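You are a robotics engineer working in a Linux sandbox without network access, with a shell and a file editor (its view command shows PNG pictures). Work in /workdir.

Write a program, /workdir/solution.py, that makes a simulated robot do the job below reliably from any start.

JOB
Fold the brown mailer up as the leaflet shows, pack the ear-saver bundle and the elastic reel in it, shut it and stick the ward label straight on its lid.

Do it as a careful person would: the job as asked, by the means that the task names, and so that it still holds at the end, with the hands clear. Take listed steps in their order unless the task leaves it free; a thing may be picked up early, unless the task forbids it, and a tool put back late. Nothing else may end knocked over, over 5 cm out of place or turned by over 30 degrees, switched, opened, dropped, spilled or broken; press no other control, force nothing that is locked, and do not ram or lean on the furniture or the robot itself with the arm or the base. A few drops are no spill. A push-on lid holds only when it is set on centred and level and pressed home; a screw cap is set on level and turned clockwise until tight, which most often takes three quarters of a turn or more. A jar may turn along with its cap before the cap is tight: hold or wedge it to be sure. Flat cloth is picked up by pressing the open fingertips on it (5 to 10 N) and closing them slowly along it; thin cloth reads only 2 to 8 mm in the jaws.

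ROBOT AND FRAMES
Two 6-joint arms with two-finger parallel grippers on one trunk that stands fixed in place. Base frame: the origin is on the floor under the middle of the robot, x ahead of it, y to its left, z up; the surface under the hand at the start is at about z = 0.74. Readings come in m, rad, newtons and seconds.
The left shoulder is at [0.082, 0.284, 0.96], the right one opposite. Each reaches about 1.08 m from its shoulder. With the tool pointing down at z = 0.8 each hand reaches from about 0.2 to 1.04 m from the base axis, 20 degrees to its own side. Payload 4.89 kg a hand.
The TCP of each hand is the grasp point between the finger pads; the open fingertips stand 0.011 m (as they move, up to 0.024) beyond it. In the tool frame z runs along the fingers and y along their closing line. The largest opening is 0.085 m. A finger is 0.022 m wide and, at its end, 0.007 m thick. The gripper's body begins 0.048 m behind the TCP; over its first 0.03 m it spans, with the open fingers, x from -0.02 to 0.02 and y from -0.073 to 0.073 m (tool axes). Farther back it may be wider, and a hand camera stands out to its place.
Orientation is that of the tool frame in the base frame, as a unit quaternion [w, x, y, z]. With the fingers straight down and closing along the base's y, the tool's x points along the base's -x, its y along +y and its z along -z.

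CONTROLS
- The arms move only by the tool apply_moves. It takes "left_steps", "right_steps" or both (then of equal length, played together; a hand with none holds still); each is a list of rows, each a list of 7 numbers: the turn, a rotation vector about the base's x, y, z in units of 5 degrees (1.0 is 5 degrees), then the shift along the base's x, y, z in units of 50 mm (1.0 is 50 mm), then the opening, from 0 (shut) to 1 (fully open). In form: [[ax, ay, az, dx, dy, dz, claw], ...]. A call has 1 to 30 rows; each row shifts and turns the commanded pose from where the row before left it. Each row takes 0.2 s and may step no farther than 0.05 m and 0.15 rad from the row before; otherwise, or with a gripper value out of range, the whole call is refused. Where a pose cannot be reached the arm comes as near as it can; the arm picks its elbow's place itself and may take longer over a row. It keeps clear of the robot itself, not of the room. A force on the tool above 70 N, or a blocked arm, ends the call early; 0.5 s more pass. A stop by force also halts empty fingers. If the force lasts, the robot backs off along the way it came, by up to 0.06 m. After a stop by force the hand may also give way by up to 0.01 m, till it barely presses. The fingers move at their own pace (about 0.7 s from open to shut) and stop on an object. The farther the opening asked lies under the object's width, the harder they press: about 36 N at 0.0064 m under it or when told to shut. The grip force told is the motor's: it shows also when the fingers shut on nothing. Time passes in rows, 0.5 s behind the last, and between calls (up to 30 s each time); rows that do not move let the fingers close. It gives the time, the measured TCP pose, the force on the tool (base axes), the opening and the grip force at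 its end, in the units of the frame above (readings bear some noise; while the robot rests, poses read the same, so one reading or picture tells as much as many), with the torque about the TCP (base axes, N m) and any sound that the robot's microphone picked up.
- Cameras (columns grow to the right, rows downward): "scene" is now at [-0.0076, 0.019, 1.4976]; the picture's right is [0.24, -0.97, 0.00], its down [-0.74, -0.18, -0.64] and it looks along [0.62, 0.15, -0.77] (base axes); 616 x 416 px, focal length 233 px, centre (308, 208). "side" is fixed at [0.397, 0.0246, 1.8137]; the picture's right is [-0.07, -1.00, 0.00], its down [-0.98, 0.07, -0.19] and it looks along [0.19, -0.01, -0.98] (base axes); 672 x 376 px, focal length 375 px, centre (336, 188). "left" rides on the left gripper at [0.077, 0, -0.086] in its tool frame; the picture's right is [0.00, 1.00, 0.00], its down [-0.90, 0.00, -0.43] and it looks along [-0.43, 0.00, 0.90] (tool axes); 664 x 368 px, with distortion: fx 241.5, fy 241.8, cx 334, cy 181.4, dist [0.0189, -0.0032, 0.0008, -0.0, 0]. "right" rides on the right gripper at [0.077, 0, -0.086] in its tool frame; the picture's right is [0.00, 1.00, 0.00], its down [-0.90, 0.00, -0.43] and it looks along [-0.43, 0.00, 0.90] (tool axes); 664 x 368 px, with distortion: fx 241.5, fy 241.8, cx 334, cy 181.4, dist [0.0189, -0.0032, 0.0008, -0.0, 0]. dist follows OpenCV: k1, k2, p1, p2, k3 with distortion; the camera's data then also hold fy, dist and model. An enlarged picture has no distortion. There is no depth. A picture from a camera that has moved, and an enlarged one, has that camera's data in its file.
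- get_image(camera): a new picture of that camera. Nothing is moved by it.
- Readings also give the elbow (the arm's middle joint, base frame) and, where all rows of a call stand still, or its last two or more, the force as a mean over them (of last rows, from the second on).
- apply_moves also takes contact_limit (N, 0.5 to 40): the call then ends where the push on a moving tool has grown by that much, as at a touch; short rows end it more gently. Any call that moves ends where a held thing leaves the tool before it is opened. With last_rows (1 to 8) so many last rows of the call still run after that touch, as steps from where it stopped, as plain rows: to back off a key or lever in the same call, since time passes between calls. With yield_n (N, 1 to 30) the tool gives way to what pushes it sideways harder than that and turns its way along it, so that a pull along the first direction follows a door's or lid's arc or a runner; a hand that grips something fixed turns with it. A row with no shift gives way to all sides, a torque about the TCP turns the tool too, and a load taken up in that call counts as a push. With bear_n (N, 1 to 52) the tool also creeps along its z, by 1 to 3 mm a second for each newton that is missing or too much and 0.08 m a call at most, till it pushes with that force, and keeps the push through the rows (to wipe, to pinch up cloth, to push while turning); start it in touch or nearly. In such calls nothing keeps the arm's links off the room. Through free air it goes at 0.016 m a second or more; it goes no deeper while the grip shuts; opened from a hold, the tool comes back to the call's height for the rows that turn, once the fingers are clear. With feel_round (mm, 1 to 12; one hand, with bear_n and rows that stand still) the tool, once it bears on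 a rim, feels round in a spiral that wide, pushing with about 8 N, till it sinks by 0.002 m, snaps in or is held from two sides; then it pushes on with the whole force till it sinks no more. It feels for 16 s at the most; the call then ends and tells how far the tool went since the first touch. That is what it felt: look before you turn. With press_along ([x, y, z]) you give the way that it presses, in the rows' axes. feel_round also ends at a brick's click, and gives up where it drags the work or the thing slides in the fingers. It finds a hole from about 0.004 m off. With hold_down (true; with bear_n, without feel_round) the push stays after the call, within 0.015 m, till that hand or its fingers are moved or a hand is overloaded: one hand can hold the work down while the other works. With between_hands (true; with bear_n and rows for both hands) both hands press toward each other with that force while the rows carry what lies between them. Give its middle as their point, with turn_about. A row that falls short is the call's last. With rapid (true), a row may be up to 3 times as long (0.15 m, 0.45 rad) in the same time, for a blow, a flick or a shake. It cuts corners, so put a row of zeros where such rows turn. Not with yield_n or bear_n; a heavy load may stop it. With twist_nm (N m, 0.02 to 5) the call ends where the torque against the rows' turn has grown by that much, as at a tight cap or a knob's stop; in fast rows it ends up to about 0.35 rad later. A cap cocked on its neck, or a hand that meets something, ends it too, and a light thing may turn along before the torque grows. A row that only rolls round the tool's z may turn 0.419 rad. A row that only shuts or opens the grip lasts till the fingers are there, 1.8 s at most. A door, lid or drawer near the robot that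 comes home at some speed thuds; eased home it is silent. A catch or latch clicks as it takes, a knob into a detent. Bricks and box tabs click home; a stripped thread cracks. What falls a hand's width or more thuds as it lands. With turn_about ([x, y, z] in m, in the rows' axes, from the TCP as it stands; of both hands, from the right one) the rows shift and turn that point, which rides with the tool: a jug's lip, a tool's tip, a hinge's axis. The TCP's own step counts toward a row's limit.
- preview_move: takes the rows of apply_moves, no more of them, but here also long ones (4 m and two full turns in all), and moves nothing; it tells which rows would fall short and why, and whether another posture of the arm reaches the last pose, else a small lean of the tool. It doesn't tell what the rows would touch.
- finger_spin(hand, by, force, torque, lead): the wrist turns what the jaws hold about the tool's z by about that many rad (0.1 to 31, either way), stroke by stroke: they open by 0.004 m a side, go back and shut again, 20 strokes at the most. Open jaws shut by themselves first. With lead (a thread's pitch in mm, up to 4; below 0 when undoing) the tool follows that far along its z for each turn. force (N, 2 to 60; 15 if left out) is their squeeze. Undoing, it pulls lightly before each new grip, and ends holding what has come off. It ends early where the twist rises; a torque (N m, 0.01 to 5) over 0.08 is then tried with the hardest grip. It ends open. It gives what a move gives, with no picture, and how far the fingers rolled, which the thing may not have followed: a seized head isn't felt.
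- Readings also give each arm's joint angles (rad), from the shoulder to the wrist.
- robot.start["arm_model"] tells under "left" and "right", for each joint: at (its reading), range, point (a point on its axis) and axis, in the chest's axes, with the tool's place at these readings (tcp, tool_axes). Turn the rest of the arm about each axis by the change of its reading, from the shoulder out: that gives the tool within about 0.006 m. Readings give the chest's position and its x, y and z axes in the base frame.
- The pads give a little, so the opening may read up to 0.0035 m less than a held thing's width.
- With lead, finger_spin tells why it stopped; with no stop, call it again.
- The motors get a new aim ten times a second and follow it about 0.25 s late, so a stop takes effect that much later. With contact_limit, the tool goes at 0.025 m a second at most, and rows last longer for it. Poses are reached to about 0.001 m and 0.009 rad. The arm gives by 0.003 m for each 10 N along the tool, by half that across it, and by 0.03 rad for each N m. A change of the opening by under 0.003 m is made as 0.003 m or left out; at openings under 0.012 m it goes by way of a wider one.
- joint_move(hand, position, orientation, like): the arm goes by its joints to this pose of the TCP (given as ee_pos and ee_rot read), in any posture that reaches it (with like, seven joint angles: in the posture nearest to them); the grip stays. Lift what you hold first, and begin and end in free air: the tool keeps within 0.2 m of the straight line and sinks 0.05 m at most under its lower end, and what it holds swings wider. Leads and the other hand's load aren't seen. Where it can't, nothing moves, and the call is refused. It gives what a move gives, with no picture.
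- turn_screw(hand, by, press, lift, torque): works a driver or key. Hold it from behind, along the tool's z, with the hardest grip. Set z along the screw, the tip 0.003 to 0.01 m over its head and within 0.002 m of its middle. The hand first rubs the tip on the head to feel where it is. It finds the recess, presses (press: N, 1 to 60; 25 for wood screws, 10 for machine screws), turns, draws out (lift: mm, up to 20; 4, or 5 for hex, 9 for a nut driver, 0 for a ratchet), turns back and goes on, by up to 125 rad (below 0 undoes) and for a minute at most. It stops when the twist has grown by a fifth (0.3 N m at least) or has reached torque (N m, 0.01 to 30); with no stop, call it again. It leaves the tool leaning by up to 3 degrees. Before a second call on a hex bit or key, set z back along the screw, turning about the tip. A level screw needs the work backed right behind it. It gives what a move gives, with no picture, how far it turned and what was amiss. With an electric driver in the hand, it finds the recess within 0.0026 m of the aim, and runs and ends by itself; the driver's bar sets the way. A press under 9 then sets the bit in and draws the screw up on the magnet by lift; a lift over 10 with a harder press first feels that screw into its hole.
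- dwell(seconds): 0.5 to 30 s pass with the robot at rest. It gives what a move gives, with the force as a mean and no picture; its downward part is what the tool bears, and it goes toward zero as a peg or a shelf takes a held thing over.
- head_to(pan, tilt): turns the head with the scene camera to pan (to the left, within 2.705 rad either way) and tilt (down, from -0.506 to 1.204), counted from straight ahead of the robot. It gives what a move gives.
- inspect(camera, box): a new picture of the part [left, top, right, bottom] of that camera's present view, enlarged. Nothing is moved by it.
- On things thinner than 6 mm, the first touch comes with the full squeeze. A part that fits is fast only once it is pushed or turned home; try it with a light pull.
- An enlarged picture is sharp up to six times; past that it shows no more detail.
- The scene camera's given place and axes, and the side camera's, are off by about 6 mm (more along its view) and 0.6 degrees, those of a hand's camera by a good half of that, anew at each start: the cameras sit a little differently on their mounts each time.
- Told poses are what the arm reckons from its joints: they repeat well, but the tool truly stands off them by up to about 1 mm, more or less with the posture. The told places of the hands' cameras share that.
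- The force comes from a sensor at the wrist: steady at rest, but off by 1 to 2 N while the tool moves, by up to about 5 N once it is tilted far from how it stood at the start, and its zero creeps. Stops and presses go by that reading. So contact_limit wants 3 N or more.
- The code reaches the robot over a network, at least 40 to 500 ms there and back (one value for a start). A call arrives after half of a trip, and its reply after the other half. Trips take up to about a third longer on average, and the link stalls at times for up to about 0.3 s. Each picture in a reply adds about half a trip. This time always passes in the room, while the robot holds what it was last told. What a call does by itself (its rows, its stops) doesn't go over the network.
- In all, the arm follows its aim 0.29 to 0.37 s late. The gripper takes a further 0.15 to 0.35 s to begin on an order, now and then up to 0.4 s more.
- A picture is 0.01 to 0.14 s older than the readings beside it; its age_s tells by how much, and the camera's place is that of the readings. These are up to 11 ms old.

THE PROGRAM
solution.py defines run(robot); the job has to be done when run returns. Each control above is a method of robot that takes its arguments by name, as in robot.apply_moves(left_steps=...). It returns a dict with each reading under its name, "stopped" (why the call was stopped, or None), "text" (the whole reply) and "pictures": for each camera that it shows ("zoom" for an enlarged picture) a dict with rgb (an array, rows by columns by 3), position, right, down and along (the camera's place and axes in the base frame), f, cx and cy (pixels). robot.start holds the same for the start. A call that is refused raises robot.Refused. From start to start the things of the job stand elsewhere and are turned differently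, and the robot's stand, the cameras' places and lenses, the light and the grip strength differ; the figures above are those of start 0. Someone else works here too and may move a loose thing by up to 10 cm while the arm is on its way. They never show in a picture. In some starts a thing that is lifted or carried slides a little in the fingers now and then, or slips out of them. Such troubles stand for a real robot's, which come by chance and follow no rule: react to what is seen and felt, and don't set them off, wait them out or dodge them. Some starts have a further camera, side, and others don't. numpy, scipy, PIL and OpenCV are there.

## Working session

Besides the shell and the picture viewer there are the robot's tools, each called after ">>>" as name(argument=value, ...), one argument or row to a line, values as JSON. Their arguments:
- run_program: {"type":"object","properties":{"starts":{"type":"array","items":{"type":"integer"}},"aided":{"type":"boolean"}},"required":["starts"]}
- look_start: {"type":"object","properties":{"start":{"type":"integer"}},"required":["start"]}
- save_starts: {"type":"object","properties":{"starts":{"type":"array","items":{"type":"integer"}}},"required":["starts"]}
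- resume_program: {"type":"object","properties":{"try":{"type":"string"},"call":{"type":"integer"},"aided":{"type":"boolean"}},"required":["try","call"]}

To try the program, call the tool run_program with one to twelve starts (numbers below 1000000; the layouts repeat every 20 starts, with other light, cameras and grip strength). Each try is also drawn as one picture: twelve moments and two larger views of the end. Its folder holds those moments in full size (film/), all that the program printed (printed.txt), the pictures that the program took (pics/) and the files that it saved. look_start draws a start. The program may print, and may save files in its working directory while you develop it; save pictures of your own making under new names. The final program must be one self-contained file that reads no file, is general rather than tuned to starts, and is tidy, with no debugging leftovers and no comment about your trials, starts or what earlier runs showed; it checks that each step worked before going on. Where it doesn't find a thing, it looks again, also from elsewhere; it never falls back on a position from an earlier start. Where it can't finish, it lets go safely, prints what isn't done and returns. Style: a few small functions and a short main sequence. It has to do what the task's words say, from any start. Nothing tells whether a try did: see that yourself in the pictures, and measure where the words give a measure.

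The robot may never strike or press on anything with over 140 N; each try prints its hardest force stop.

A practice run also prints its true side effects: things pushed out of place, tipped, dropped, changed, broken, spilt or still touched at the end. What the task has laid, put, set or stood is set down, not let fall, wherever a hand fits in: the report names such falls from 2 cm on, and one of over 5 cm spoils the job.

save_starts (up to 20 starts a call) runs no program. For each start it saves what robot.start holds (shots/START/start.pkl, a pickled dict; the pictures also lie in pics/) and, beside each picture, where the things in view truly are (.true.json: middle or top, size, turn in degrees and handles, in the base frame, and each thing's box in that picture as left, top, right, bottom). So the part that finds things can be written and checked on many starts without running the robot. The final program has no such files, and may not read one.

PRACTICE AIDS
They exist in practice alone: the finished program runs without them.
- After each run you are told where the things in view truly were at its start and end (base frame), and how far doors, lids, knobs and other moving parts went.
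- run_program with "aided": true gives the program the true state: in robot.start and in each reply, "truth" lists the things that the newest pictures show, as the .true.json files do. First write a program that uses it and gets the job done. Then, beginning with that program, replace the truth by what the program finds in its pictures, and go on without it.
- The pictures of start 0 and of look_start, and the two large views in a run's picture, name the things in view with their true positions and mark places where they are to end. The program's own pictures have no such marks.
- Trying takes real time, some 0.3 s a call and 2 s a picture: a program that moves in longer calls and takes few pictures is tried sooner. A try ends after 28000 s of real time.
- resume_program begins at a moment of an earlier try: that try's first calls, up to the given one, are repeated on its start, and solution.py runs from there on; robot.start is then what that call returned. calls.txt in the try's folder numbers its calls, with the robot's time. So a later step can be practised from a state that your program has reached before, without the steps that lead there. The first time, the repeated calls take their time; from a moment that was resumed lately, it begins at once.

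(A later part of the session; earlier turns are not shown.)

View /tmp/a.png

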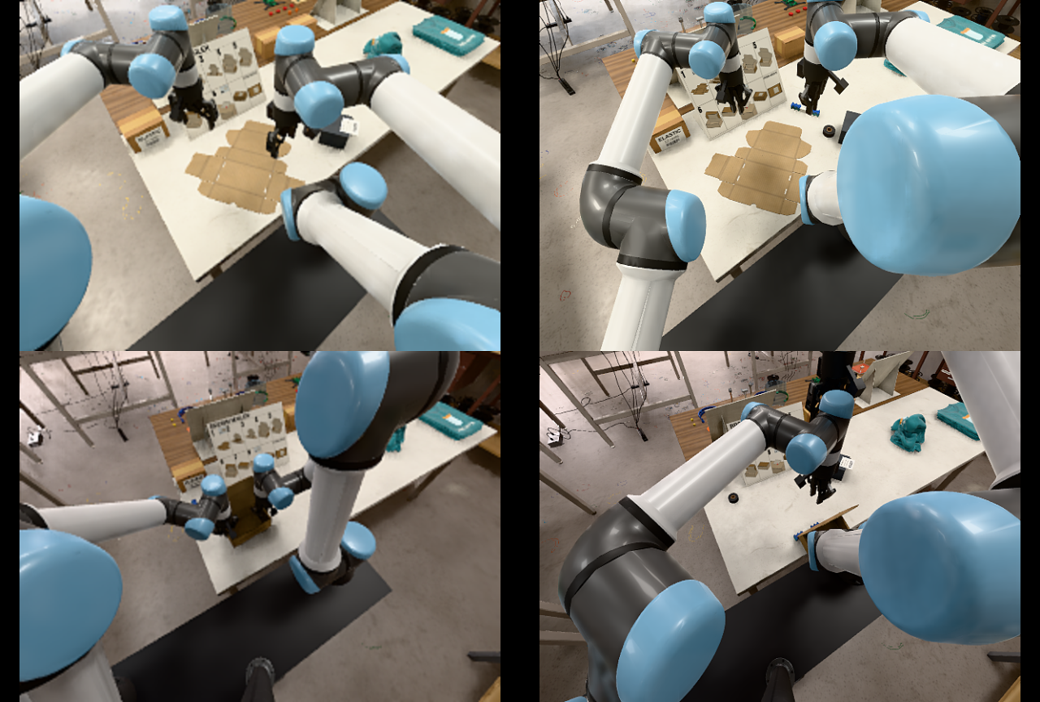

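```bash
cd /workdir; ls; ls dev; wc -l dev/p*.py solution.py; cat dev/mkd; cat dev/mkf; cat dev/w.py
```

```text
__pycache__
dev
pics
runs
shots
solution.py
start0
bak069
ck.py
e1.py
e2.py
e3.py
e4.py
e5.py
ed.py
f1.py
f2.py
f3.py
f4.py
f5.py
f6.py
f7.py
f8.py
f9.py
f9_boxok.py
final_v1.py
fold.py
g1.py
g1b.py
g2.py
g3.py
g4.py
lay.py
lg
lib0.py
lib1.py
lint.py
lq
m1.py
mk
mkd
mkf
mkx
off.py
ov.py
p0_base.py
p1_view.py
p2_moves.py
p3_plan.py
p4_bench.py
p5_job.py
rect.py
s1.py
sheet.py
sol_first_full.py
t1.py
t10.py
t11.py
t12.py
t13.py
t14.py
t15.py
t16.py
t17.py
t18.py
t19.py
t2.py
t20.py
t21.py
t22.py
t3.py
t4.py
t5.py
t6.py
t7.py
t8.py
t9.py
truth.py
w.py
x1.py
x10.py
x11.py
x12.py
x2.py
x3.py
x4.py
x5.py
x6.py
x7.py
x8.py
x9.py
   256 dev/p0_base.py
   308 dev/p1_view.py
   496 dev/p2_moves.py
   203 dev/p3_plan.py
   348 dev/p4_bench.py
   248 dev/p5_job.py
  1859 solution.py
  3718 total
#!/bin/bash
# dev build: all parts + wrapper; extra python lines as args
cd /workdir/dev; cat p0_base.py p1_view.py p2_moves.py p3_plan.py p4_bench.py p5_job.py w.py > ../solution.py; for l in "$@"; do echo "$l" >> ../solution.py; done; python -m py_compile ../solution.py
#!/bin/bash
# final build (no wrapper)
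cd /workdir/dev; cat p0_base.py p1_view.py p2_moves.py p3_plan.py p4_bench.py p5_job.py > ../solution.py; python -m py_compile ../solution.py


# ======== dev wrapper: logs, truth, checkpoints
import sys,os,glob,pickle,time,traceback,inspect as _insp
from PIL import Image as _Im
START=int(os.getcwd().split('start')[-1].split('_')[0]); LOG=open('log.txt','w'); TR={}; SEEN=set(); NCALL=[0]; BENCH=[]
def P(*a): print(*a,file=LOG,flush=True)
def V(v,d=0): return '['+' '.join(f'%.{d}f'%x for x in v)+']'
TN={'bundle':'ear-saver bundle','reel':'elastic reel','feeder':'ward label','mailer':'brown mailer'}
def tplace(n):
    t=TR.get(TN[n])
    if not(t and TN[n] in SEEN): return None
    p=np.array([t['centre'][0]*1e3,t['centre'][1]*1e3,t['yaw']])
    if n=='feeder': p[:2]=Frame(*p).to_base((0,47.5,0))[:2]
    return p
def angles(): return ' '.join(f"{''.join(x[0] for x in k.split())}={TR[k]['now']:.0f}" for k in sorted(SEEN) if 'now' in TR[k] and abs(TR[k]['now'])>1.5 and not 86<TR[k]['now']<95)
def terr(n,pl,fr):
    t=tplace(n)
    if t is None: return ''
    e=np.array(pl)-t; return 'err'+V([*(np.r_[e[:2],0]@fr.R)[:2],wrap(e[2],{'bundle':180,'reel':1e-3}.get(n,360))],1)+(f" tilt{TR[TN[n]]['tilt']}" if TR[TN[n]]['tilt'] else '')
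class Proxy:
    def __init__(s,r): s.r=r; s.start=r.start; s.Refused=r.Refused
    def __getattr__(s,k):
        f=getattr(s.r,k)
        def g(**kw):
            NCALL[0]+=1; r=f(**kw)
            if k=='get_image':
                for t in r.get('truth') or []: n=t['name'].replace('brown mailer ',''); TR[n]=t; SEEN.add(n)
            else:
                SEEN.clear()
                if r.get('stopped') and 'by as much as' not in r['stopped']: P(f'  #{NCALL[0]} STOP',r['stopped'][8:75])
                for l in r['text'].splitlines():
                    if 'heard' in l: P(f'  #{NCALL[0]}',l[:60])
            return r
        return g
def hook(owner,name,after):
    f=getattr(owner,name) if owner else globals()[name]
    def g(*a,**k):
        r=f(*a,**k)
        if not isinstance(a[0],Rehearsal): after(r,*a,**k)
        return r
    setattr(owner,name,g) if owner else globals().__setitem__(name,g)
def peek(tag,arms):
    if not AIDED[0]: return
    arms.robot.get_image(camera='side' if 'side' in CAMS else 'scene'); P(f' #{NCALL[0]} {tag}',angles(),terr('mailer',arms.frame.place,arms.frame))
AIDED=[False]; CAMS=[]
def _keep(r,b,*hands): pickle.dump(dict(frame=b.arms.frame.place,folds=dict(b.folds),mount=b.mount_errors,poses={h:tuple(b.arms.measured(h)) for h in NAME},pics=[(v.hand,v.picture) for v in r],truth={k:TR[k] for k in SEEN}),open(f'look{NCALL[0]:03d}.pkl','wb'))
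_vi=View.__init__
def _vinit(s,picture,*a): _vi(s,picture,*a); s.picture=picture
View.__init__=_vinit
hook(Bench,'look',_keep)
hook(Bench,'measure',lambda r,b,h,*c:P(f'#{NCALL[0]} meas',V(b.arms.frame.place),'q%.2f'%r,terr('mailer',b.arms.frame.place,b.arms.frame),V([b.folds[k] for k in c]) if c else '',angles() if c else ''))
hook(Bench,'calibrate',lambda r,b:P(f'#{NCALL[0]} cal',terr('mailer',b.arms.frame.place,b.arms.frame)))
hook(Bench,'find',lambda r,b,n,*a:P(f'#{NCALL[0]} find',n,V(b.in_frame(b.places[n]))+terr(n,b.places[n],b.arms.frame) if r else 'NOT SEEN'))
TERMS=['sup','tip']+[h+t for h in 'LR' for t in('far','near','roll','self','room','arm')]
def _room(o,b,mv,*a):
    r=Rehearsal(b.arms.shoulder,{h:watch(h) for h in NAME},lambda a:mv(a,o)); sp=r.spares(b.room,b.arms.frame.place,MAILER)
    P(f'#{NCALL[0]} room',V(b.arms.frame.place),o,','.join(t+'%.0f'%s.min() for t,s in zip(TERMS,sp) if s.size and s.min()<15))
hook(Bench,'find_in_box',lambda r,b,n,*a:P(f'#{NCALL[0]} inbox',n,V(b.in_frame(b.places[n]))+terr(n,b.places[n],b.arms.frame) if r else 'NOT SEEN'))
hook(Bench,'make_room',_room)
hook(Bench,'carry',lambda r,b,h,i,s:P(f'#{NCALL[0]} carried',i,V(s)))
hook(Bench,'drag_to',lambda r,b,g:P(f'#{NCALL[0]}  drag',V(g),'' if np.allclose(g,b.arms.frame.place) else 'NOTE card'))
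hook(None,'fit_label',lambda r,v,f,*a:P(f'#{NCALL[0]} label',r if r is None else V(r,1)))
hook(None,'let_go',lambda r,a:P(f'#{NCALL[0]} NOTE let go:',sys.exc_info()[1]))
PEEK=['fold_ears','roll_side','fold_wings','shut_lid']
for _n in PEEK: hook(None,_n,lambda r,arms,*a,_n=_n:peek(_n,arms))
def run(robot):
    AIDED[0]='truth' in robot.start; CAMS[:]=robot.start.get('pictures') or ['scene']; px=Proxy(robot); b=Bench(Arms(px)); i0=0; t0=time.time()
    if robot.start['time']>0:
        for f in sorted(glob.glob(f'/workdir/runs/*start{START}*/ck_*.pkl')):
            d=pickle.load(open(f,'rb'))
            if abs(d['time']-robot.start['time'])<0.051 and np.allclose(d['pos'],robot.start['left_ee_pos']+robot.start['right_ee_pos'],atol=3e-4): D=d
        b.__dict__.update(D['bench']); b.room=Room.__new__(Room); b.room.__dict__.update(D['room']); b.arms.frame=Frame(*D['frame']); b.arms.aims={h:Pose(*p) for h,p in D['aims'].items()}
        NCALL[0]=D['n']; i0=D['i']+1; CAMS[:]=D['cams']
    for i,(name,f) in list(enumerate(STAGES))[i0:]:
        try: f(b)
        except Exception as e:
            P(f'#{NCALL[0]} FAIL',repr(e)[:160],'@',' '.join(x.name for x in traceback.extract_tb(e.__traceback__)[1:] if x.name!='g'),'' if isinstance(e,Failed) else traceback.extract_tb(e.__traceback__)[-1].lineno)
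            peek('end',b.arms); let_go(b.arms); break
        b.arms.wait(0.5); r=b.arms.reply
        pickle.dump(dict(i=i,n=NCALL[0],time=r['time'],pos=r['left_ee_pos']+r['right_ee_pos'],bench={k:v for k,v in b.__dict__.items() if k not in('arms','room')},room=b.room.__dict__,frame=b.arms.frame.place,aims={h:tuple(p) for h,p in b.arms.aims.items()},cams=list(CAMS)),open(f'ck_{i}.pkl','wb'))
        P(f'== {i} call {NCALL[0]} t={r["time"]:.0f} wall={time.time()-t0:.0f}')
        if i==globals().get('STOP'): break
```

```bash
cd /workdir; cat dev/p0_base.py
```

```text
"""Fold a roll-end mailer, pack it, shut it and label it, with two arms.

Lengths are in mm and angles in degrees. Most moves are written in the mailer's frame: the origin lies under
the middle of its floor, x runs to its right along the front wall, y toward the lid and z up from the table.
"""
import re
from collections import namedtuple
from contextlib import contextmanager, suppress
from functools import partial, reduce
from itertools import permutations, product

import cv2
import numpy as np
from scipy import ndimage, optimize
from scipy.spatial.transform import Rotation

LEFT, RIGHT = -1, 1
NAME = {LEFT: 'left', RIGHT: 'right'}
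X, Y, Z = np.eye(3)
FRONT = -Y
TABLE = 740


class Failed(Exception):
    """A step did not work."""


# ---------------------------------------------------------------- geometry

def cos_sin(angle):
    return np.cos(np.radians(angle)), np.sin(np.radians(angle))


def unit(v):
    v = np.asarray(v, float)
    return v / np.linalg.norm(v, axis=-1, keepdims=True)


def turn(axis, angle):
    return Rotation.from_rotvec(np.multiply.outer(np.radians(angle), unit(axis))).as_matrix()


def wrap(angle, period=360):
    return (angle + period / 2) % period - period / 2


def lean(x=0, y=0):
    """The direction from the fingertips to the wrist, leaning by these angles toward x and y."""
    return unit([np.tan(np.radians(x)), np.tan(np.radians(y)), 1])


def finger_reach(width):
    """How far the fingertips stand beyond the TCP at this opening."""
    return np.sqrt(57.5 ** 2 - (width / 2 - 5.7) ** 2) - 33.2


class Pose(namedtuple('Pose', 'p R width')):
    """The TCP's place, the tool's axes and the opening of a hand."""

    def by(self, x=0, y=0, z=0, width=None):
        return Pose(self.p + (x, y, z), self.R, self.width if width is None else width)

    def above(self, height, width=None):
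        return self.by(z=max(0, height - self.tip[2]), width=width)

    @property
    def tip(self):
        return self.p + self.R[..., 2] * finger_reach(self.width)


def tip_at(point, up, camera, width=0, finger=None):
    """The pose with the fingertips' middle at point, the wrist toward up and the camera toward camera.

    With finger, a direction, point is the inner edge of the fingertip on that side."""
    z = -unit(up)
    x = unit(camera - z * np.dot(camera, z))
    y = np.cross(z, x)
    aside = 0 if finger is None else np.sign(y @ finger) * width / 2
    return Pose(np.asarray(point, float) - z * finger_reach(width) - y * aside, np.c_[x, y, z], width)


def touching(point, normal, up, camera=FRONT, gap=0):
    """The pose with the shut fingertips against a face that has this point and normal."""
    R = tip_at(point, up, camera).R
    return tip_at(point + normal * (np.abs(normal @ R[:, :2]) @ (11, 6.5) + gap), up, camera)


class Frame:
    """A place and a turn on the table."""

    def __init__(self, x, y, yaw):
        self.origin, self.yaw, self.R = np.array([x, y, TABLE], float), yaw, turn(Z, yaw)

    @property
    def place(self):
        return np.array([*self.origin[:2], self.yaw])

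    def to_base(self, points):
        return self.origin + np.asarray(points, float) @ self.R.T

    def from_base(self, points):
        return (points - self.origin) @ self.R

    def pose_to_base(self, pose):
        return Pose(self.to_base(pose.p), self.R @ pose.R, pose.width)

    def pose_from_base(self, pose):
        return Pose(self.from_base(pose.p), self.R.T @ pose.R, pose.width)


# ---------------------------------------------------------------- the arms

UPPER_ARM, FOREARM, WRIST_ASIDE, WRIST_LINK, WRIST_TO_TCP = 425, 392, 134, 100, 242
Posture = namedtuple('Posture', 'balls radii span roll')


def posture(hand, shoulder, p, R):
    """The arm for TCP poses in the base frame: balls that cover it, the span from its shoulder to its
    wrist and the angle of its last joint."""
    z = R[..., 2]
    wrist = p - WRIST_TO_TCP * z
    flat = (wrist - shoulder)[..., :2]
    aside = np.arcsin(np.minimum(1, WRIST_ASIDE / np.linalg.norm(flat, axis=-1)))
    pan = np.arctan2(flat[..., 1], flat[..., 0]) - hand * aside
    out = np.stack([np.cos(pan), np.sin(pan), 0 * pan], -1)
    inward = hand * np.cross(Z, out)
    link = unit(np.cross(z, np.cross(Z, out)))
    end = wrist - WRIST_LINK * link - WRIST_ASIDE * inward
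    span = np.linalg.norm(end - shoulder, axis=-1)
    along = unit(end - shoulder)
    part = np.clip((UPPER_ARM ** 2 - FOREARM ** 2 + span ** 2) / (2 * span), -UPPER_ARM, UPPER_ARM)[..., None]
    elbow = shoulder + part * along + np.sqrt(UPPER_ARM ** 2 - part ** 2) * np.cross(along, np.cross(Z, out))
    roll = np.degrees(np.arctan2(-(R[..., 1] * link).sum(-1), -(R[..., 0] * link).sum(-1)))
    rods = [(p - 30 * z - 42 * R[..., 1], p - 30 * z + 42 * R[..., 1], 3, 20),
            (p - 64 * z - 45 * R[..., 1], p - 64 * z + 45 * R[..., 1], 2, 22),
            (p - 96 * z + 80 * R[..., 0], p, 1, 28),
            (p - 105 * z, wrist - 25 * z, 4, 42),
            (end + WRIST_ASIDE * inward - 25 * link, end - 20 * inward, 3, 45),
            (end, elbow, 7, 45),
            (elbow + 138 * inward, shoulder + 138 * inward, 7, 62),
            (shoulder + 0 * p, shoulder - 120 * Z + 0 * p, 2, 70)]
    balls = [a + (b - a) * t for a, b, n, _ in rods for t in np.linspace(0, 1, n)]
    radii = [radius for *_, n, radius in rods for _ in range(n)]
    return Posture(np.stack(balls, -2).astype('f'), np.array(radii, 'f'), span, roll)


def gap_between(balls, radii, others, other_radii):
    squares = (balls ** 2).sum(-1)[..., None] + (others ** 2).sum(-1)[..., None, :]
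    squares -= 2 * balls @ np.swapaxes(others, -1, -2)
    return (np.sqrt(np.abs(squares)) - (radii[:, None] + other_radii)).min((-2, -1))


class Arms:
    """Moves the hands through poses given in the present frame."""

    def __init__(self, robot):
        self.robot, self.reply, self.clicks = robot, robot.start, 0
        self.frame = Frame(0, 0, 0)
        chest = np.array(robot.start['chest position'])
        self.shoulder = {h: (chest + robot.start['arm_model'][NAME[h]]['point'][0]) * 1000 for h in NAME}
        self.aims = {h: self.measured(h) for h in NAME}

    def measured(self, hand):
        w, x, y, z = self.reply[NAME[hand] + '_ee_rot']
        return Pose(np.array(self.reply[NAME[hand] + '_ee_pos']) * 1000, Rotation.from_quat([x, y, z, w]).as_matrix(),
                    float(np.clip(self.reply[NAME[hand] + '_width'] * 1000, 0, 85)))

    def aim(self, hand):
        return self.frame.pose_from_base(self.aims[hand])

    def force(self, hand):
        return np.array(self.reply.get(NAME[hand] + '_mean force', self.reply[NAME[hand] + '_force'])) @ self.frame.R

    def roll(self, hand, pose):
        pose = self.frame.pose_to_base(pose)
        return posture(hand, self.shoulder[hand], pose.p, pose.R).roll

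    def settle(self, hand):
        self.aims[hand] = self.measured(hand)._replace(width=self.aims[hand].width)

    def wait(self, seconds):
        self.reply = self.robot.dwell(seconds=seconds)

    def rows(self, hand, path):
        return [[*map(float, Rotation.from_matrix(b.R @ a.R.T).as_rotvec(degrees=True) / 5),
                 *map(float, (b.p - a.p) / 50), float(b.width / 85)] for a, b in zip([self.aims[hand]] + path, path)]

    def interpolate(self, ways, step):
        """Equally long paths from the hands' aims through their poses, by at most step a row."""
        paths = {h: [self.aims[h]] for h in ways}
        for hand, path in paths.items():
            for b in ways[hand]:
                a = path[-1]
                spin = Rotation.from_matrix(b.R @ a.R.T).as_rotvec()
                count = np.ceil(max(0.1, np.linalg.norm(b.p - a.p) / step, np.linalg.norm(spin) / 0.14) - 1e-6)
                path += [Pose(a.p + (b.p - a.p) * t, Rotation.from_rotvec(spin * t).as_matrix() @ a.R, b.width)
                         for t in np.arange(1, count + 1) / count]
        count = max(map(len, paths.values()))
        return {h: path[1:] + path[-1:] * (count - len(path)) for h, path in paths.items()}

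    def play(self, paths, **options):
        """Runs the paths. Returns whether a touch ended them early."""
        while any(paths.values()):
            part = {h: path[:30] for h, path in paths.items()}
            self.reply = self.robot.apply_moves(**{NAME[h] + '_steps': self.rows(h, part[h]) for h in part}, **options)
            self.clicks += sum(line.count('click') for line in self.reply['text'].splitlines() if 'heard' in line)
            self.aims.update({h: part[h][-1] for h in part})
            stopped = self.reply['stopped'] or ''
            if not stopped and all(np.linalg.norm(self.measured(h).p - self.aims[h].p) < 30 for h in part):
                paths = {h: path[30:] for h, path in paths.items()}
                continue
            row = int(re.search(r'row (\d+)|$', stopped)[1] or 1)
            rest = {h: paths.get(h, [])[row:] or [self.aims[h]] for h in NAME}
            for hand in NAME if stopped else part:
                self.settle(hand)
            if 'left the tool' in stopped:
                paths = self.interpolate(rest, 45)
            elif 'contact_limit' in options and stopped:
                return True
            else:
                raise Failed('an arm did not get there: ' + (stopped or 'out of reach'))
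        return False

    def move_both(self, ways, step=45, **options):
        ways = {h: [self.frame.pose_to_base(pose) for pose in poses] for h, poses in ways.items()}
        return self.play(self.interpolate(ways, step), **options)

    def move(self, hand, poses, step=45, **options):
        return self.move_both({hand: poses}, step, **options)

    def fly_both(self, ways, step=45):
        """A move through free air, after which the hands' aims are where they stand."""
        self.move_both(ways, step)
        for hand in ways:
            self.settle(hand)

    def fly(self, hand, poses, step=45):
        self.fly_both({hand: poses}, step)

    def travel(self, goals, height, bend=0, step=45):
        """Hands rise to this height and go to their goals from above, without winding a wrist past its stop.
        The way bends away from the shoulder by bend."""
        ways = {}
        for hand, goal in goals.items():
            start, over = self.aim(hand).above(height), goal.above(height)
            ways[hand] = [start]
            for t in (0.25, 0.5, 0.75):
                point = (1 - t) * start.tip + t * over.tip
                point += 4 * t * (1 - t) * bend * unit((point - self.frame.from_base(self.shoulder[hand])) * (1, 1, 0))
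                pose = tip_at(point, -(1 - t) * start.R[:, 2] - t * over.R[:, 2], start.R[:, 0], goal.width)
                unwind = self.roll(hand, pose) - (1 - t) * self.roll(hand, start) - t * self.roll(hand, over)
                ways[hand].append(pose._replace(R=pose.R @ turn(Z, unwind)))
            ways[hand] += [over, goal]
        self.fly_both(ways, step)
```

```bash
cd /workdir; cat dev/p3_plan.py
```

```text
# ---------------------------------------------------------------- finding room to work

def bare_table(view):
    """The pixels of smooth and pale regions."""
    shade = cv2.GaussianBlur(view.light, (0, 0), 1) + 0.01
    rough = cv2.morphologyEx(shade, cv2.MORPH_GRADIENT, round_kernel(2)) / shade
    bare = np.zeros(shade.shape, 'u1')
    for roughest, darkest in ((0.1, 0.8), (0.05, 0.9)):
        labels, count = ndimage.label((shade > 0.5) & (view.brown < 0.45) & (rough < roughest) & (view.clear > 0))
        bare |= np.r_[False, ndimage.mean(shade, labels, np.arange(1, count + 1)) > darkest][labels]
    return cv2.dilate(bare, round_kernel(2))


class Room:
    """Where the table is and what stands on it, as distances on a grid."""
    CELL, TALL = 8, 280
    GRID = level_grid((700, 0), 1200, CELL, TABLE)

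    def __init__(self, views, known):
        """Reads the table from pictures. Whatever is on it besides the known solids counts as tall."""
        bare, covered = np.zeros((2,) + self.GRID.shape[:2])
        for view in views:
            open_view, plain = view.clear * (1 - cv2.dilate(view.silhouette(known), round_kernel(6))), bare_table(view)
            bare += view.sample(view.clear * plain, self.GRID) > 0.5
            covered += view.sample(open_view * (1 - plain), self.GRID) > 0.5
        things = cv2.dilate(footprint(known, self.GRID), round_kernel(6)) > 0
        bare = cv2.morphologyEx((bare > covered).astype('u1'), cv2.MORPH_OPEN, round_kernel(2)) > 0
        labels, _ = ndimage.label(bare | things)
        places = self.GRID[bare & (labels == np.bincount(labels[things]).argmax())]
        table = footprint([places], self.GRID) > 0
        free = cv2.morphologyEx((bare | things).astype('u1'), cv2.MORPH_OPEN, round_kernel(5))
        tall = cv2.morphologyEx(self.behind_edge(places) * (1 - free), cv2.MORPH_OPEN, round_kernel(3))
        self.support = self.distance(~table)
        self.things = {'tall': (self.TALL, self.distance(tall > 0)),
                       'robot': (60, self.distance(self.GRID[..., 0] < 160))}

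    def behind_edge(self, places):
        """The cells that may be table: those behind the longest edge that the seen part turns to the robot."""
        corners = cv2.approxPolyDP(cv2.convexHull(places[:, :2].astype('f')), 12, True)[:, 0]
        edges = np.roll(corners, -1, 0) - corners
        facing = corners[:, 0] * edges[:, 1] - corners[:, 1] * edges[:, 0] < 0
        along = unit([*edges[np.argmax(np.linalg.norm(edges, axis=1) * facing)], 0])
        inside = np.ones(self.GRID.shape[:2], 'u1')
        for axis in (along, np.cross(Z, along)):
            low, high = (places @ axis).min(), (places @ axis).max()
            inside &= ((self.GRID @ axis > low + 25) | (high < 0)) & ((self.GRID @ axis < high - 25) | (low > 0))
        return inside

    def distance(self, mask):
        """How far each cell lies outside the mask; below zero inside it."""
        return ((ndimage.distance_transform_edt(~mask) - ndimage.distance_transform_edt(mask)) * self.CELL).astype('f')

    def distance_from(self, solids):
        return self.distance(footprint(solids, self.GRID) > 0)

    def put(self, name, solids):
        self.things[name] = np.vstack(solids)[:, 2].max() - TABLE, self.distance_from(solids)

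    def look_up(self, field, points):
        cells = ((points[..., :2] - self.GRID[0, 0, :2]) / self.CELL + 0.5).astype(int).clip(0, len(field) - 1)
        return field[cells[..., 1], cells[..., 0]]

    def clearance(self, points, ignoring=()):
        """How far points are from the things that stand on the table."""
        gaps = []
        for height, field in map(self.things.get, set(self.things) - set(ignoring)):
            aside, over = self.look_up(field, points), points[..., 2] - TABLE - height
            gaps.append(np.where(over > 0, np.hypot(np.maximum(aside, 0), over), aside))
        return np.min(gaps, axis=0)


class Rehearsal(Arms):
    """Goes through moves without the robot, to tell how much room the arms would have to spare."""

    def __init__(self, shoulder, start, moves=None, frame=Frame(0, 0, 0)):
        self.shoulder, self.frame, self.clicks, self.aims, self.moments = shoulder, frame, 0, {}, []
        self.play({h: [self.frame.pose_to_base(pose)] for h, pose in start.items()})
        if moves:
            moves(self)
        kept, marks = [], np.zeros((0, 3 * len(start), 3))
        for moment in self.moments:
            mark = [pose.p + pose.R @ arm for pose in moment.values() for arm in (0 * Z, -240 * Z, 80 * X)]
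            if (np.linalg.norm(marks - mark, axis=2).max(1) > 45).all():
                kept.append(moment)
                marks = np.r_[marks, [mark]]
        self.poses = {h: Pose(*map(np.array, zip(*(moment[h] for moment in kept)))) for h in start}
        tips = np.array([pose.tip + side * pose.R[:, 1] * pose.width / 2
                         for moment in self.moments for pose in moment.values() for side in NAME])
        self.tips = tips[np.unique((tips / 12).round(), axis=0, return_index=True)[1]]

    def play(self, paths, **options):
        for row in zip(*paths.values()):
            self.aims.update(zip(paths, row))
            self.moments.append({h: self.aim(h) for h in self.aims})

    def force(self, hand):
        return np.zeros(3)

    def settle(self, hand):
        pass

    def wait(self, seconds):
        pass

    def postures(self, places):
        return {h: posture(h, self.shoulder[h], carried(places, poses.p), turn(Z, places[:, 2])[:, None] @ poses.R)
                for h, poses in self.poses.items()}

    def spares(self, room, places, ignoring=()):
        """The room that is left to each limit, for each place of the frame and each moment."""
        arms, places = self.postures(np.atleast_2d(places)), np.atleast_2d(places)
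        spare = [room.look_up(room.support, carried(places, self.tips[self.tips[:, 2] < 5])) - 5,
                 room.clearance(carried(places, self.tips), ignoring) - 10]
        for hand, (balls, radii, span, roll) in arms.items():
            spare += [790 - span, span - 185, 4 * (168 - np.abs(roll)),
                      gap_between(balls[..., :13, :], radii[:13], balls[..., -9:, :], radii[-9:]) - 20,
                      (room.clearance(balls[..., :-9, :], ignoring) - radii[:-9]).min(-1) - 5]
            if -hand in arms:
                spare.append(gap_between(balls, radii, arms[-hand].balls[..., 10:, :], radii[10:]) - 25)
        return spare

    def hands_apart(self):
        """The gap between the two hands at each moment."""
        left, right = (posture(h, self.shoulder[h], *self.poses[h][:2]) for h in NAME)
        return gap_between(left.balls[:, :10], left.radii[:10], right.balls[:, :10], right.radii[:10])

    def leeway(self, room, places, ignoring=()):
        """For each place of the frame, the least room that is left anywhere."""
        return np.hstack(self.spares(room, places, ignoring)).min(1)

    def low_parts(self, place, height=35):
        """Solids that cover where the arms come below this height."""
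        parts = [(tip, 12) for tip in Frame(*place).to_base(self.tips)]
        for arm in self.postures(place[None]).values():
            parts += [part for balls in arm.balls[0] for part in zip(balls, arm.radii)]
        return [ball + disc(radius, 0, 0) for ball, radius in parts if ball[2] - radius < TABLE + height]


def carried(places, points):
    """Points of a frame that stands at each of the places (x, y, yaw), in the base frame."""
    return points @ np.swapaxes(turn(Z, places[:, 2]), 1, 2) + (places * (1, 1, 0) + TABLE * Z)[:, None]


def outline(solids):
    points = along_edges(solids, edge_samples(solids))
    return points[np.unique((points / 22).round(), axis=0, return_index=True)[1]]


Slide = namedtuple('Slide', 'worth leeway way')


class Slides:
    """The places to which the mailer can be slid from where it is, and the effort that it takes."""
    PIVOT, STEPS = np.array([0, 50, 0]), np.array([20, 20, 7.5])
    LATTICE = np.moveaxis(np.mgrid[-16:17, -16:17, -24:25], 0, -1)

    def __init__(self, room, frame, solids, ignoring):
        pivots = self.LATTICE.reshape(-1, 3) * self.STEPS + (*frame.to_base(self.PIVOT)[:2], frame.yaw)
        self.places, points = pivots - turn(Z, pivots[:, 2]) @ self.PIVOT, outline(solids)
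        self.spare = np.concatenate([np.minimum(
            room.clearance(carried(part, points), ignoring).min(1),
            room.look_up(room.support, carried(part, block(-60, 60, 0, 80, 0, 0))).min(1))
            for part in np.array_split(self.places, 60)])
        toll = np.interp(self.spare, (-20, 5, 30), (2000, 120, 20)).reshape(self.LATTICE.shape[:3])
        self.effort = np.where(self.LATTICE.any(-1), np.inf, 0)
        for _ in range(70):
            self.effort = np.minimum(self.effort, ndimage.minimum_filter(self.effort, 3) + toll
                                     + 0.1 * np.linalg.norm(self.LATTICE, axis=-1))

    def best(self, leeway, reluctance=10):
        """The slide to the place where leeway(places) is best for the effort."""
        def worth(spare, effort):
            return np.interp(spare, (-500, 4, 18), (-1500, 4, 18)) - reluctance * (effort > 0) - effort / 60

        effort = self.effort.ravel()
        hope = worth(self.spare + 5, effort)
        best = (-np.inf, 0, 0)
        for part in np.array_split(np.argsort(-hope)[:12000], 200):
            if hope[part[0]] < best[0]:
                break
            spare = np.minimum(leeway(self.places[part]), self.spare[part] + 5)
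            best = max(best, *zip(worth(spare, effort[part]), spare, part))
        return Slide(*best[:2], self.way_to(best[2]))

    def way_to(self, number):
        """The places from the present one to this one, in straight stretches of at most five steps."""
        shape = self.effort.shape
        way, spare = [np.array(np.unravel_index(number, shape))], self.spare.reshape(shape)
        while self.effort[tuple(way[0])] > 0:
            near = (way[0] + np.argwhere(np.ones((3, 3, 3))) - 1).clip(0, np.subtract(shape, 1))
            way.insert(0, near[self.effort[tuple(near.T)].argmin()])

        def least(cells):
            return min(15, spare[tuple(np.round(cells).astype(int).T)].min())

        corners = [0]
        while corners[-1] < len(way) - 1:
            i = corners[-1]
            corners.append(max(k for k in range(i + 1, min(i + 6, len(way)))
                               if least(np.linspace(way[i], way[k], k - i + 1)) >= least(way[i:k + 1])))
        return self.places.reshape(*shape, 3)[tuple(np.array(way)[corners].T)]
```

```bash
cd /workdir; cat dev/p4_bench.py
```

```text
# ---------------------------------------------------------------- the bench: what lies where

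class Bench:
    """Keeps track of the mailer and the things round it, and moves them to make room."""

    def __init__(self, arms):
        self.arms, self.room = arms, None
        self.mount_errors = {h: np.zeros(6) for h in NAME}
        self.folds, self.places = {}, {}
        self.middle = np.mean([arms.aim(h).tip[1] for h in NAME])
        self.closer = self.peel = None

    def look(self, *hands):
        """New pictures from these hands' cameras, with the robot's own parts left out."""
        views, arms = [], self.arms
        for hand in hands:
            view = View(arms.robot.get_image(camera=NAME[hand])['pictures'][NAME[hand]], hand, self.mount_errors[hand])
            view.hide_fingers(arms.measured(hand))
            for h in NAME:
                arm, first = posture(h, arms.shoulder[h], *arms.measured(h)[:2]), 10 * (h == hand)
                view.hide_balls(arm.balls[first:], arm.radii[first:])
            views.append(view)
        return views

    def find(self, name, views, around, radius):
        """Looks for a thing on the table, and notes where it is. Returns whether it was seen."""
        thing = THINGS[name]
        thing = thing._replace(least_score=thing.least_score * np.interp(radius, (170, 400), (0.8, 1)))
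        grid = level_grid(around, radius, 3, TABLE + thing.level)
        allowed = self.room.look_up(self.room.support, grid) > -20
        allowed &= np.any([np.linalg.norm(grid - self.arms.shoulder[h], axis=-1) < 1100 for h in NAME], axis=0)
        if name in self.places:
            allowed &= self.room.look_up(self.room.things['tall'][1], grid) > -20
        place = locate(views, thing, grid, allowed)
        if place is not None:
            self.places[name] = facing_label(views, place) if name == 'feeder' else place
            self.room.put(name, standing(thing.solids, place))
        return place is not None

    def find_in_box(self, item, hand):
        """Looks for an item from a hand that stands over the box. Returns whether it was seen."""
        views, frame = self.look(hand), self.arms.frame
        if item == 'reel':
            place = reel_in_box(views[0], frame)
        else:
            grid = level_grid(frame.origin, 150, 3, TABLE + 13)
            place = locate(views, THINGS[item], grid, (np.abs(frame.from_base(grid)) < 48).all(-1))
        if place is not None:
            self.places[item] = place
        return place is not None

    def overviews(self):
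        """Yields pictures of the table from high above, from one place after another."""
        arms, aside = self.arms, np.sign(self.middle + 200)
        for y in self.middle + aside * np.array([0, -200, 120]):
            views = []
            for x, z, tilt in ((400, 470, 0), (500, 490, -25)):
                poses = {h: tip_at((x, y - h * 270, TABLE + z), lean(tilt), -X, 85) for h in NAME}
                arms.travel({h: arms.frame.pose_from_base(poses[h]) for h in NAME}, 400)
                views += self.look(*NAME)
            yield views

    def survey(self):
        """Finds the blank, the things and the free table."""
        views = []
        for more in self.overviews():
            views, self.places = views + more, {}
            place = locate(views, BLANK, level_grid((600, self.middle), 800, 5, TABLE))
            if place is None:
                continue
            place = self.fit_mounts(views, place)
            self.room = Room(views, standing(BLANK.solids, place))
            if all(self.find(name, views, place, 700) for name in THINGS):
                known = {name: standing(THINGS[name].solids, self.places[name]) for name in THINGS}
                self.room = Room(views, sum(known.values(), standing(BLANK.solids, place)))
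                self.arms.frame = Frame(*place)
                for name, solids in known.items():
                    self.room.put(name, solids)
                return
        raise Failed('not all things were found')

    def seek(self, name):
        """Looks all over the table for a thing that is not where it was."""
        for views in self.overviews():
            if any(self.find(name, some, self.arms.frame.place, 700) for some in [views] + [[view] for view in views]):
                return
        raise Failed(f'the {name} is not to be seen')

    def fit_mounts(self, views, place):
        """Finds how the cameras sit on their mounts, from pictures of the flat blank. Returns its place."""
        def shape(numbers):
            self.mount_errors = {LEFT: numbers[3:9], RIGHT: numbers[9:]}
            for view in views:
                view.correct(self.mount_errors[view.hand])
            return standing(BLANK.solids, numbers)

        doubt = [10, 10, 3] + [3, 3, 3, 0.4, 0.4, 0.4] * 2
        numbers, _ = fit(views, 'brown', shape, [*place] + [0] * 12, doubt, (10, 6, 4, 3))
        shape(numbers)
        return numbers[:3]

    def calibrate(self):
        """Fits the cameras' mounts and the blank's place closely, from near by."""
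        views = []
        for poses in calibration_poses():
            self.arms.fly_both({h: [pose] for h, pose in poses.items()})
            views += self.look(*NAME)
        place = sweep(views, 'brown', lambda n: standing(BLANK.solids, n), self.arms.frame.place, (100, 100, 25))
        self.arms.frame = Frame(*self.fit_mounts(views, place))

    def measure(self, hands, *creases):
        """Finds where the mailer lies and how far these creases are folded, from where the hands stand."""
        views = self.look(*hands)

        def shape(numbers):
            return standing(mailer({**self.folds, **dict(zip(creases, numbers[3:]))}), numbers)

        guess, results = [*self.arms.frame.place, *(self.folds.get(c, 0) for c in creases)], []
        for spans in ((15, 15, 4), (50, 50, 15), (120, 120, 45)):
            start = sweep(views, 'brown', shape, guess, [*spans] + [80] * len(creases))
            results.append(fit(views, 'brown', shape, start, [8, 8, 3] + [10] * len(creases), (6, 4, 3)))
            if results[-1][1] > 0.7:
                break
        numbers, agreement = max(results, key=lambda result: result[1])
        if agreement < 0.35:
            raise Failed('the mailer does not look as it should')
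        self.arms.frame = Frame(*numbers[:3])
        self.folds.update(zip(creases, numbers[3:]))
        if self.folds:
            self.room.put('box', standing([SHUT_BOX], numbers))
            self.room.put('lid', [solid for name, solid in zip(PANELS, shape(numbers)) if name in LID])
        return agreement

    def rehearse(self, start, moves=None):
        """Goes through moves from these poses, while the other hand stays where it is."""
        return Rehearsal(self.arms.shoulder, {h: start.get(h, self.arms.aim(h)) for h in NAME}, moves, self.arms.frame)

    def leeway(self, start, moves=None, ignoring=()):
        return self.rehearse(start, moves).leeway(self.room, self.arms.frame.place, ignoring)[0]

    def aside(self, hand, part=1):
        """A pose this part of the way from where a hand is to high before its own shoulder."""
        arms = self.arms
        tip = arms.aim(hand).tip
        tip += part * (arms.frame.from_base(arms.shoulder[hand] + (320, 0, 180)) - tip)
        return tip_at(tip, Z, -X @ arms.frame.R, arms.aims[hand].width).above(240)

    def travel(self, goals, height, then=lambda arms: None, ignoring=()):
        """Takes the roomiest way to the goals. A hand that would hinder the other, then too, first stands aside."""
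        def go(arms, away, higher, bend, step=45):
            if away:
                arms.travel({h: poses[away] for h, poses in asides.items()}, 240, 0, step)
            arms.travel(goals, height + higher, bend, step)

        def cost(away, higher, bend):
            rehearsal = self.rehearse({}, lambda arms: (go(arms, away, higher, bend), then(arms)))
            spare = np.hstack(rehearsal.spares(self.room, self.arms.frame.place, ignoring))[0]
            spare = np.r_[spare, rehearsal.hands_apart() - 35]
            return (np.maximum(0, 15 - spare) ** 2).sum() / 15 + 8 * away + higher / 10 + abs(bend) / 20

        asides = {h: [self.aside(h, part) for part in np.linspace(0, 1, 4)] for h in NAME if -h in goals}
        ways = [(0, 0, 0)] if cost(0, 0, 0) < 5 else product(range(4), (0, 110), (0, 120, -120))
        least, way = min((cost(*way), way) for way in ways)
        go(self.arms, *way, 45 if least < 80 else 20)

    def make_room(self, moves, options, limit=lambda option, places: np.inf, margin=0):
        """Brings the mailer to where there is room for moves(arms, option), under a further limit and this margin
        from the items' middles. Returns the option to take."""
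        def leeway(rehearsal, option, ignoring, places):
            points = carried(places, rim)[..., :2]
            gaps = [np.linalg.norm(points - self.places[item][:2], axis=-1).min(1) - margin
                    for item in set(ITEMS) - set(ignoring)]
            support = self.room.look_up(self.room.support, carried(places, FLOOR)).min(1) + 5
            for_arms = rehearsal.leeway(self.room, places, ignoring)
            return reduce(np.minimum, [for_arms, limit(option, places), support, *gaps])

        def best(ignoring):
            slides = Slides(self.room, arms.frame, mailer(self.folds), ignoring)
            reluctance = 10 + attempt * (7 if self.folds else 2)
            plans = [slides.best(partial(leeway, r, option, ignoring), reluctance)
                     for r, option in zip(rehearsals, options)]
            return max(zip(plans, rehearsals, options), key=lambda choice: choice[0].worth)

        arms, rim = self.arms, outline(mailer(self.folds))
        rehearsals = [Rehearsal(arms.shoulder, {h: watch(h) for h in NAME}, lambda a: moves(a, option))
                      for option in options]
        for attempt in range(16):
            plan, _, option = best(MAILER)
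            if plan.worth < -12 and attempt < 6:
                other, rehearsal, _ = best(MAILER + ITEMS)
                if other.worth > plan.worth + 12 and self.clear_away(ITEMS, self.ground(other.way, rehearsal, margin)):
                    continue
            if len(plan.way) == 1:
                break
            if self.folds:
                self.watch()
                slide(arms, max(NAME, key=lambda h: self.leeway({}, lambda a: pinch_front(a, h), MAILER)), plan.way[1:])
            else:
                self.drag_to(plan.way[1])
            self.measure(NAME)
        if plan.leeway < -25:
            raise Failed('there is no room to work')
        self.watch()
        return option

    def watch(self):
        """Brings both hands to where they look at the mailer."""
        if any(np.linalg.norm(self.arms.aim(h).p - watch(h).p) > 12 for h in NAME):
            self.travel({h: watch(h) for h in NAME}, 240 if self.folds else 220)

    def drag_to(self, goal):
        """One stroke that drags the flat blank toward a goal, in the surest way for which there is room."""
        arms = self.arms
        toward_robot = -X @ arms.frame.R

        def start(hold, hands):
            return at_spots(hold.looks, 220, hands, toward_robot, 85)

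        def worth(hold, hands):
            rehearsal = self.rehearse(start(hold, hands), lambda a: drag(a, hold, hands, toward_robot, goal))
            support, *others = rehearsal.spares(self.room, arms.frame.place)
            spare = np.hstack(others).min()
            return min(0, spare) + spare / 50 + min(0, support.min()) * (1.1 - hold.share) + 25 * hold.share

        hold, hands = max(product(HOLDS, permutations(NAME)), key=lambda way: worth(*way))
        self.travel(start(hold, hands), 220)
        self.measure(NAME)
        drag(arms, hold, hands, toward_robot, goal)
        arms.frame = Frame(*arms.frame.place + hold.share * (goal - arms.frame.place))

    def in_frame(self, place):
        return np.array([*self.arms.frame.from_base((*place[:2], TABLE))[:2], place[2] - self.arms.frame.yaw])

    def ways_to_grip(self, item, place):
        turns = (0, 180) if item == 'bundle' else range(0, 360, 30)
        return [self.in_frame(place + (0, 0, angle)) for angle in turns]

    def best_grip(self, item, hands):
        """The grip on an item that leaves most room: that room, the hand and the item's place in the frame."""
        def leeway(hand, spot):
            pose = grip_pose(item, spot).by(z=15)
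            start = {hand: pose.above(200), -hand: self.aside(-hand)}
            spare = self.leeway(start, lambda arms: arms.fly(hand, [pose]), [item])
            distance = np.linalg.norm(self.arms.aim(hand).p - pose.p)
            return min(40, spare) - abs(self.arms.roll(hand, pose)) / 20 - distance / 30

        spots = self.ways_to_grip(item, self.places[item])
        return max((leeway(hand, spot), hand, tuple(spot)) for hand in hands for spot in spots)

    def approach(self, item, hands):
        """Brings the hand that has most room for it high over an item. Returns the hand."""
        if item == 'bundle' and 'reel' in self.room.things:
            fingers = standing([block(-15, 15, -38, 38, 0, 0)], self.places[item])
            self.clear_away(['reel'], self.room.distance_from(fingers))
        leeway, hand, spot = self.best_grip(item, hands)
        if leeway < -50:
            raise Failed(f'the {item} is out of reach')
        pose = grip_pose(item, spot)
        self.travel({hand: pose.above(200)}, 250, lambda arms: arms.fly(hand, [pose]), [item])
        return hand

    def nearest_grip(self, item, hand):
        poses = [grip_pose(item, spot) for spot in self.ways_to_grip(item, self.places[item])]
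        return max(poses, key=lambda pose: pose.R[:, 0] @ self.arms.aim(hand).R[:, 0])

    def grip(self, item, hand):
        """Comes down round an item, grips it and lifts it. Returns whether the hand has it."""
        arms, pose, tight = self.arms, self.nearest_grip(item, hand), GRIPS[item][0] - SQUEEZE
        if not arms.move(hand, [pose.above(34), pose], 5, contact_limit=6):
            arms.move(hand, [pose.by(width=tight)] * 3)
            arms.fly(hand, [pose.by(z=40, width=tight)], 15)
            if self.holds(hand, item):
                return True
            arms.move(hand, [pose.by(z=12, width=tight), pose.by(z=12), pose.by(z=12)], 10)
        arms.fly(hand, [arms.aim(hand).above(60)])
        return False

    def pick(self, item, hands=NAME):
        """Picks an item up, looking again till it lies still under the fingers. Returns the hand."""
        planned = None
        for _ in range(14):
            seen = self.places[item]
            if planned is None or np.linalg.norm(seen[:2] - planned[:2]) > 25:
                hand, planned, height = self.approach(item, hands), seen, 200
            else:
                self.arms.fly(hand, [self.nearest_grip(item, hand).above(height)])
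            if not self.find(item, self.look(hand), seen, 130 + height):
                if height > 300:
                    self.seek(item)
                    planned = None
                height = 330 if height > 40 else 200
            elif height > 40 or np.linalg.norm(self.places[item][:2] - seen[:2]) > 6:
                height = 40
            elif self.grip(item, hand):
                del self.room.things[item]
                return hand
            else:
                height = 200
        raise Failed(f'the {item} could not be picked up')

    def holds(self, hand, item):
        return 1.5 - SQUEEZE < self.arms.measured(hand).width - GRIPS[item][0] < 5.5

    def ground(self, way, rehearsal, margin):
        """The distances from the ground that the mailer needs on its way, and the hands at its end."""
        between = [place for a, b in zip(way, way[1:]) for place in np.linspace(a, b, 5)] + [way[-1]]
        needed = sum((standing(mailer(self.folds), place) for place in between), rehearsal.low_parts(way[-1]))
        beside = self.room.distance_from(standing(mailer(self.folds), way[-1]))
        return np.minimum(self.room.distance_from(needed), beside + 20 - margin)

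    def clear_away(self, items, needed):
        """Moves those items that lie on needed ground to freer spots. Returns whether it moved any."""
        arms, room, moved = self.arms, self.room, False
        for item in items:
            place, points = self.places[item], outline(THINGS[item].solids)
            now = room.look_up(needed, carried(place[None], points)).min()
            if now > 10:
                continue
            spots = np.mgrid[-600:601:20, -600:601:20, 0:360:30].reshape(3, -1).T + place * (1, 1, 0)
            lying = carried(spots, points)
            spare = np.min([room.clearance(lying, [item]), room.look_up(room.support, lying) - 8,
                            room.look_up(needed, lying)], axis=(0, 2))
            spots, spare = spots[spare > max(now + 20, 10)], spare[spare > max(now + 20, 10)]
            if not len(spots):
                continue
            reach = {h: Rehearsal(arms.shoulder, {h: grip_pose(item, (0, 0, 0))}).leeway(room, spots, [item])
                     for h in NAME}
            hands = [h for h in NAME if reach[h].max() > 10 and self.best_grip(item, [h])[0] > -15]
            if hands:
                hand = self.pick(item, hands)
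                distances = np.linalg.norm((spots - place)[:, :2], axis=1)
                worth = np.minimum(np.minimum(spare, reach[hand]), 35) - distances / 40
                self.carry(hand, item, spots[worth.argmax()])
                moved = True
        return moved

    def carry(self, hand, item, spot):
        """Sets the item that a hand holds down at a spot of the table, and sees where it has come to lie."""
        arms = self.arms
        pose = grip_pose(item, self.in_frame(spot)).by(width=arms.aims[hand].width)
        self.travel({hand: pose.above(50)}, 200 if self.folds else 110)
        if self.holds(hand, item):
            set_down(arms, hand, pose)
        arms.fly(hand, [arms.aim(hand).above(240, 85)])
        if not self.find(item, self.look(hand), spot, 250):
            self.seek(item)
```

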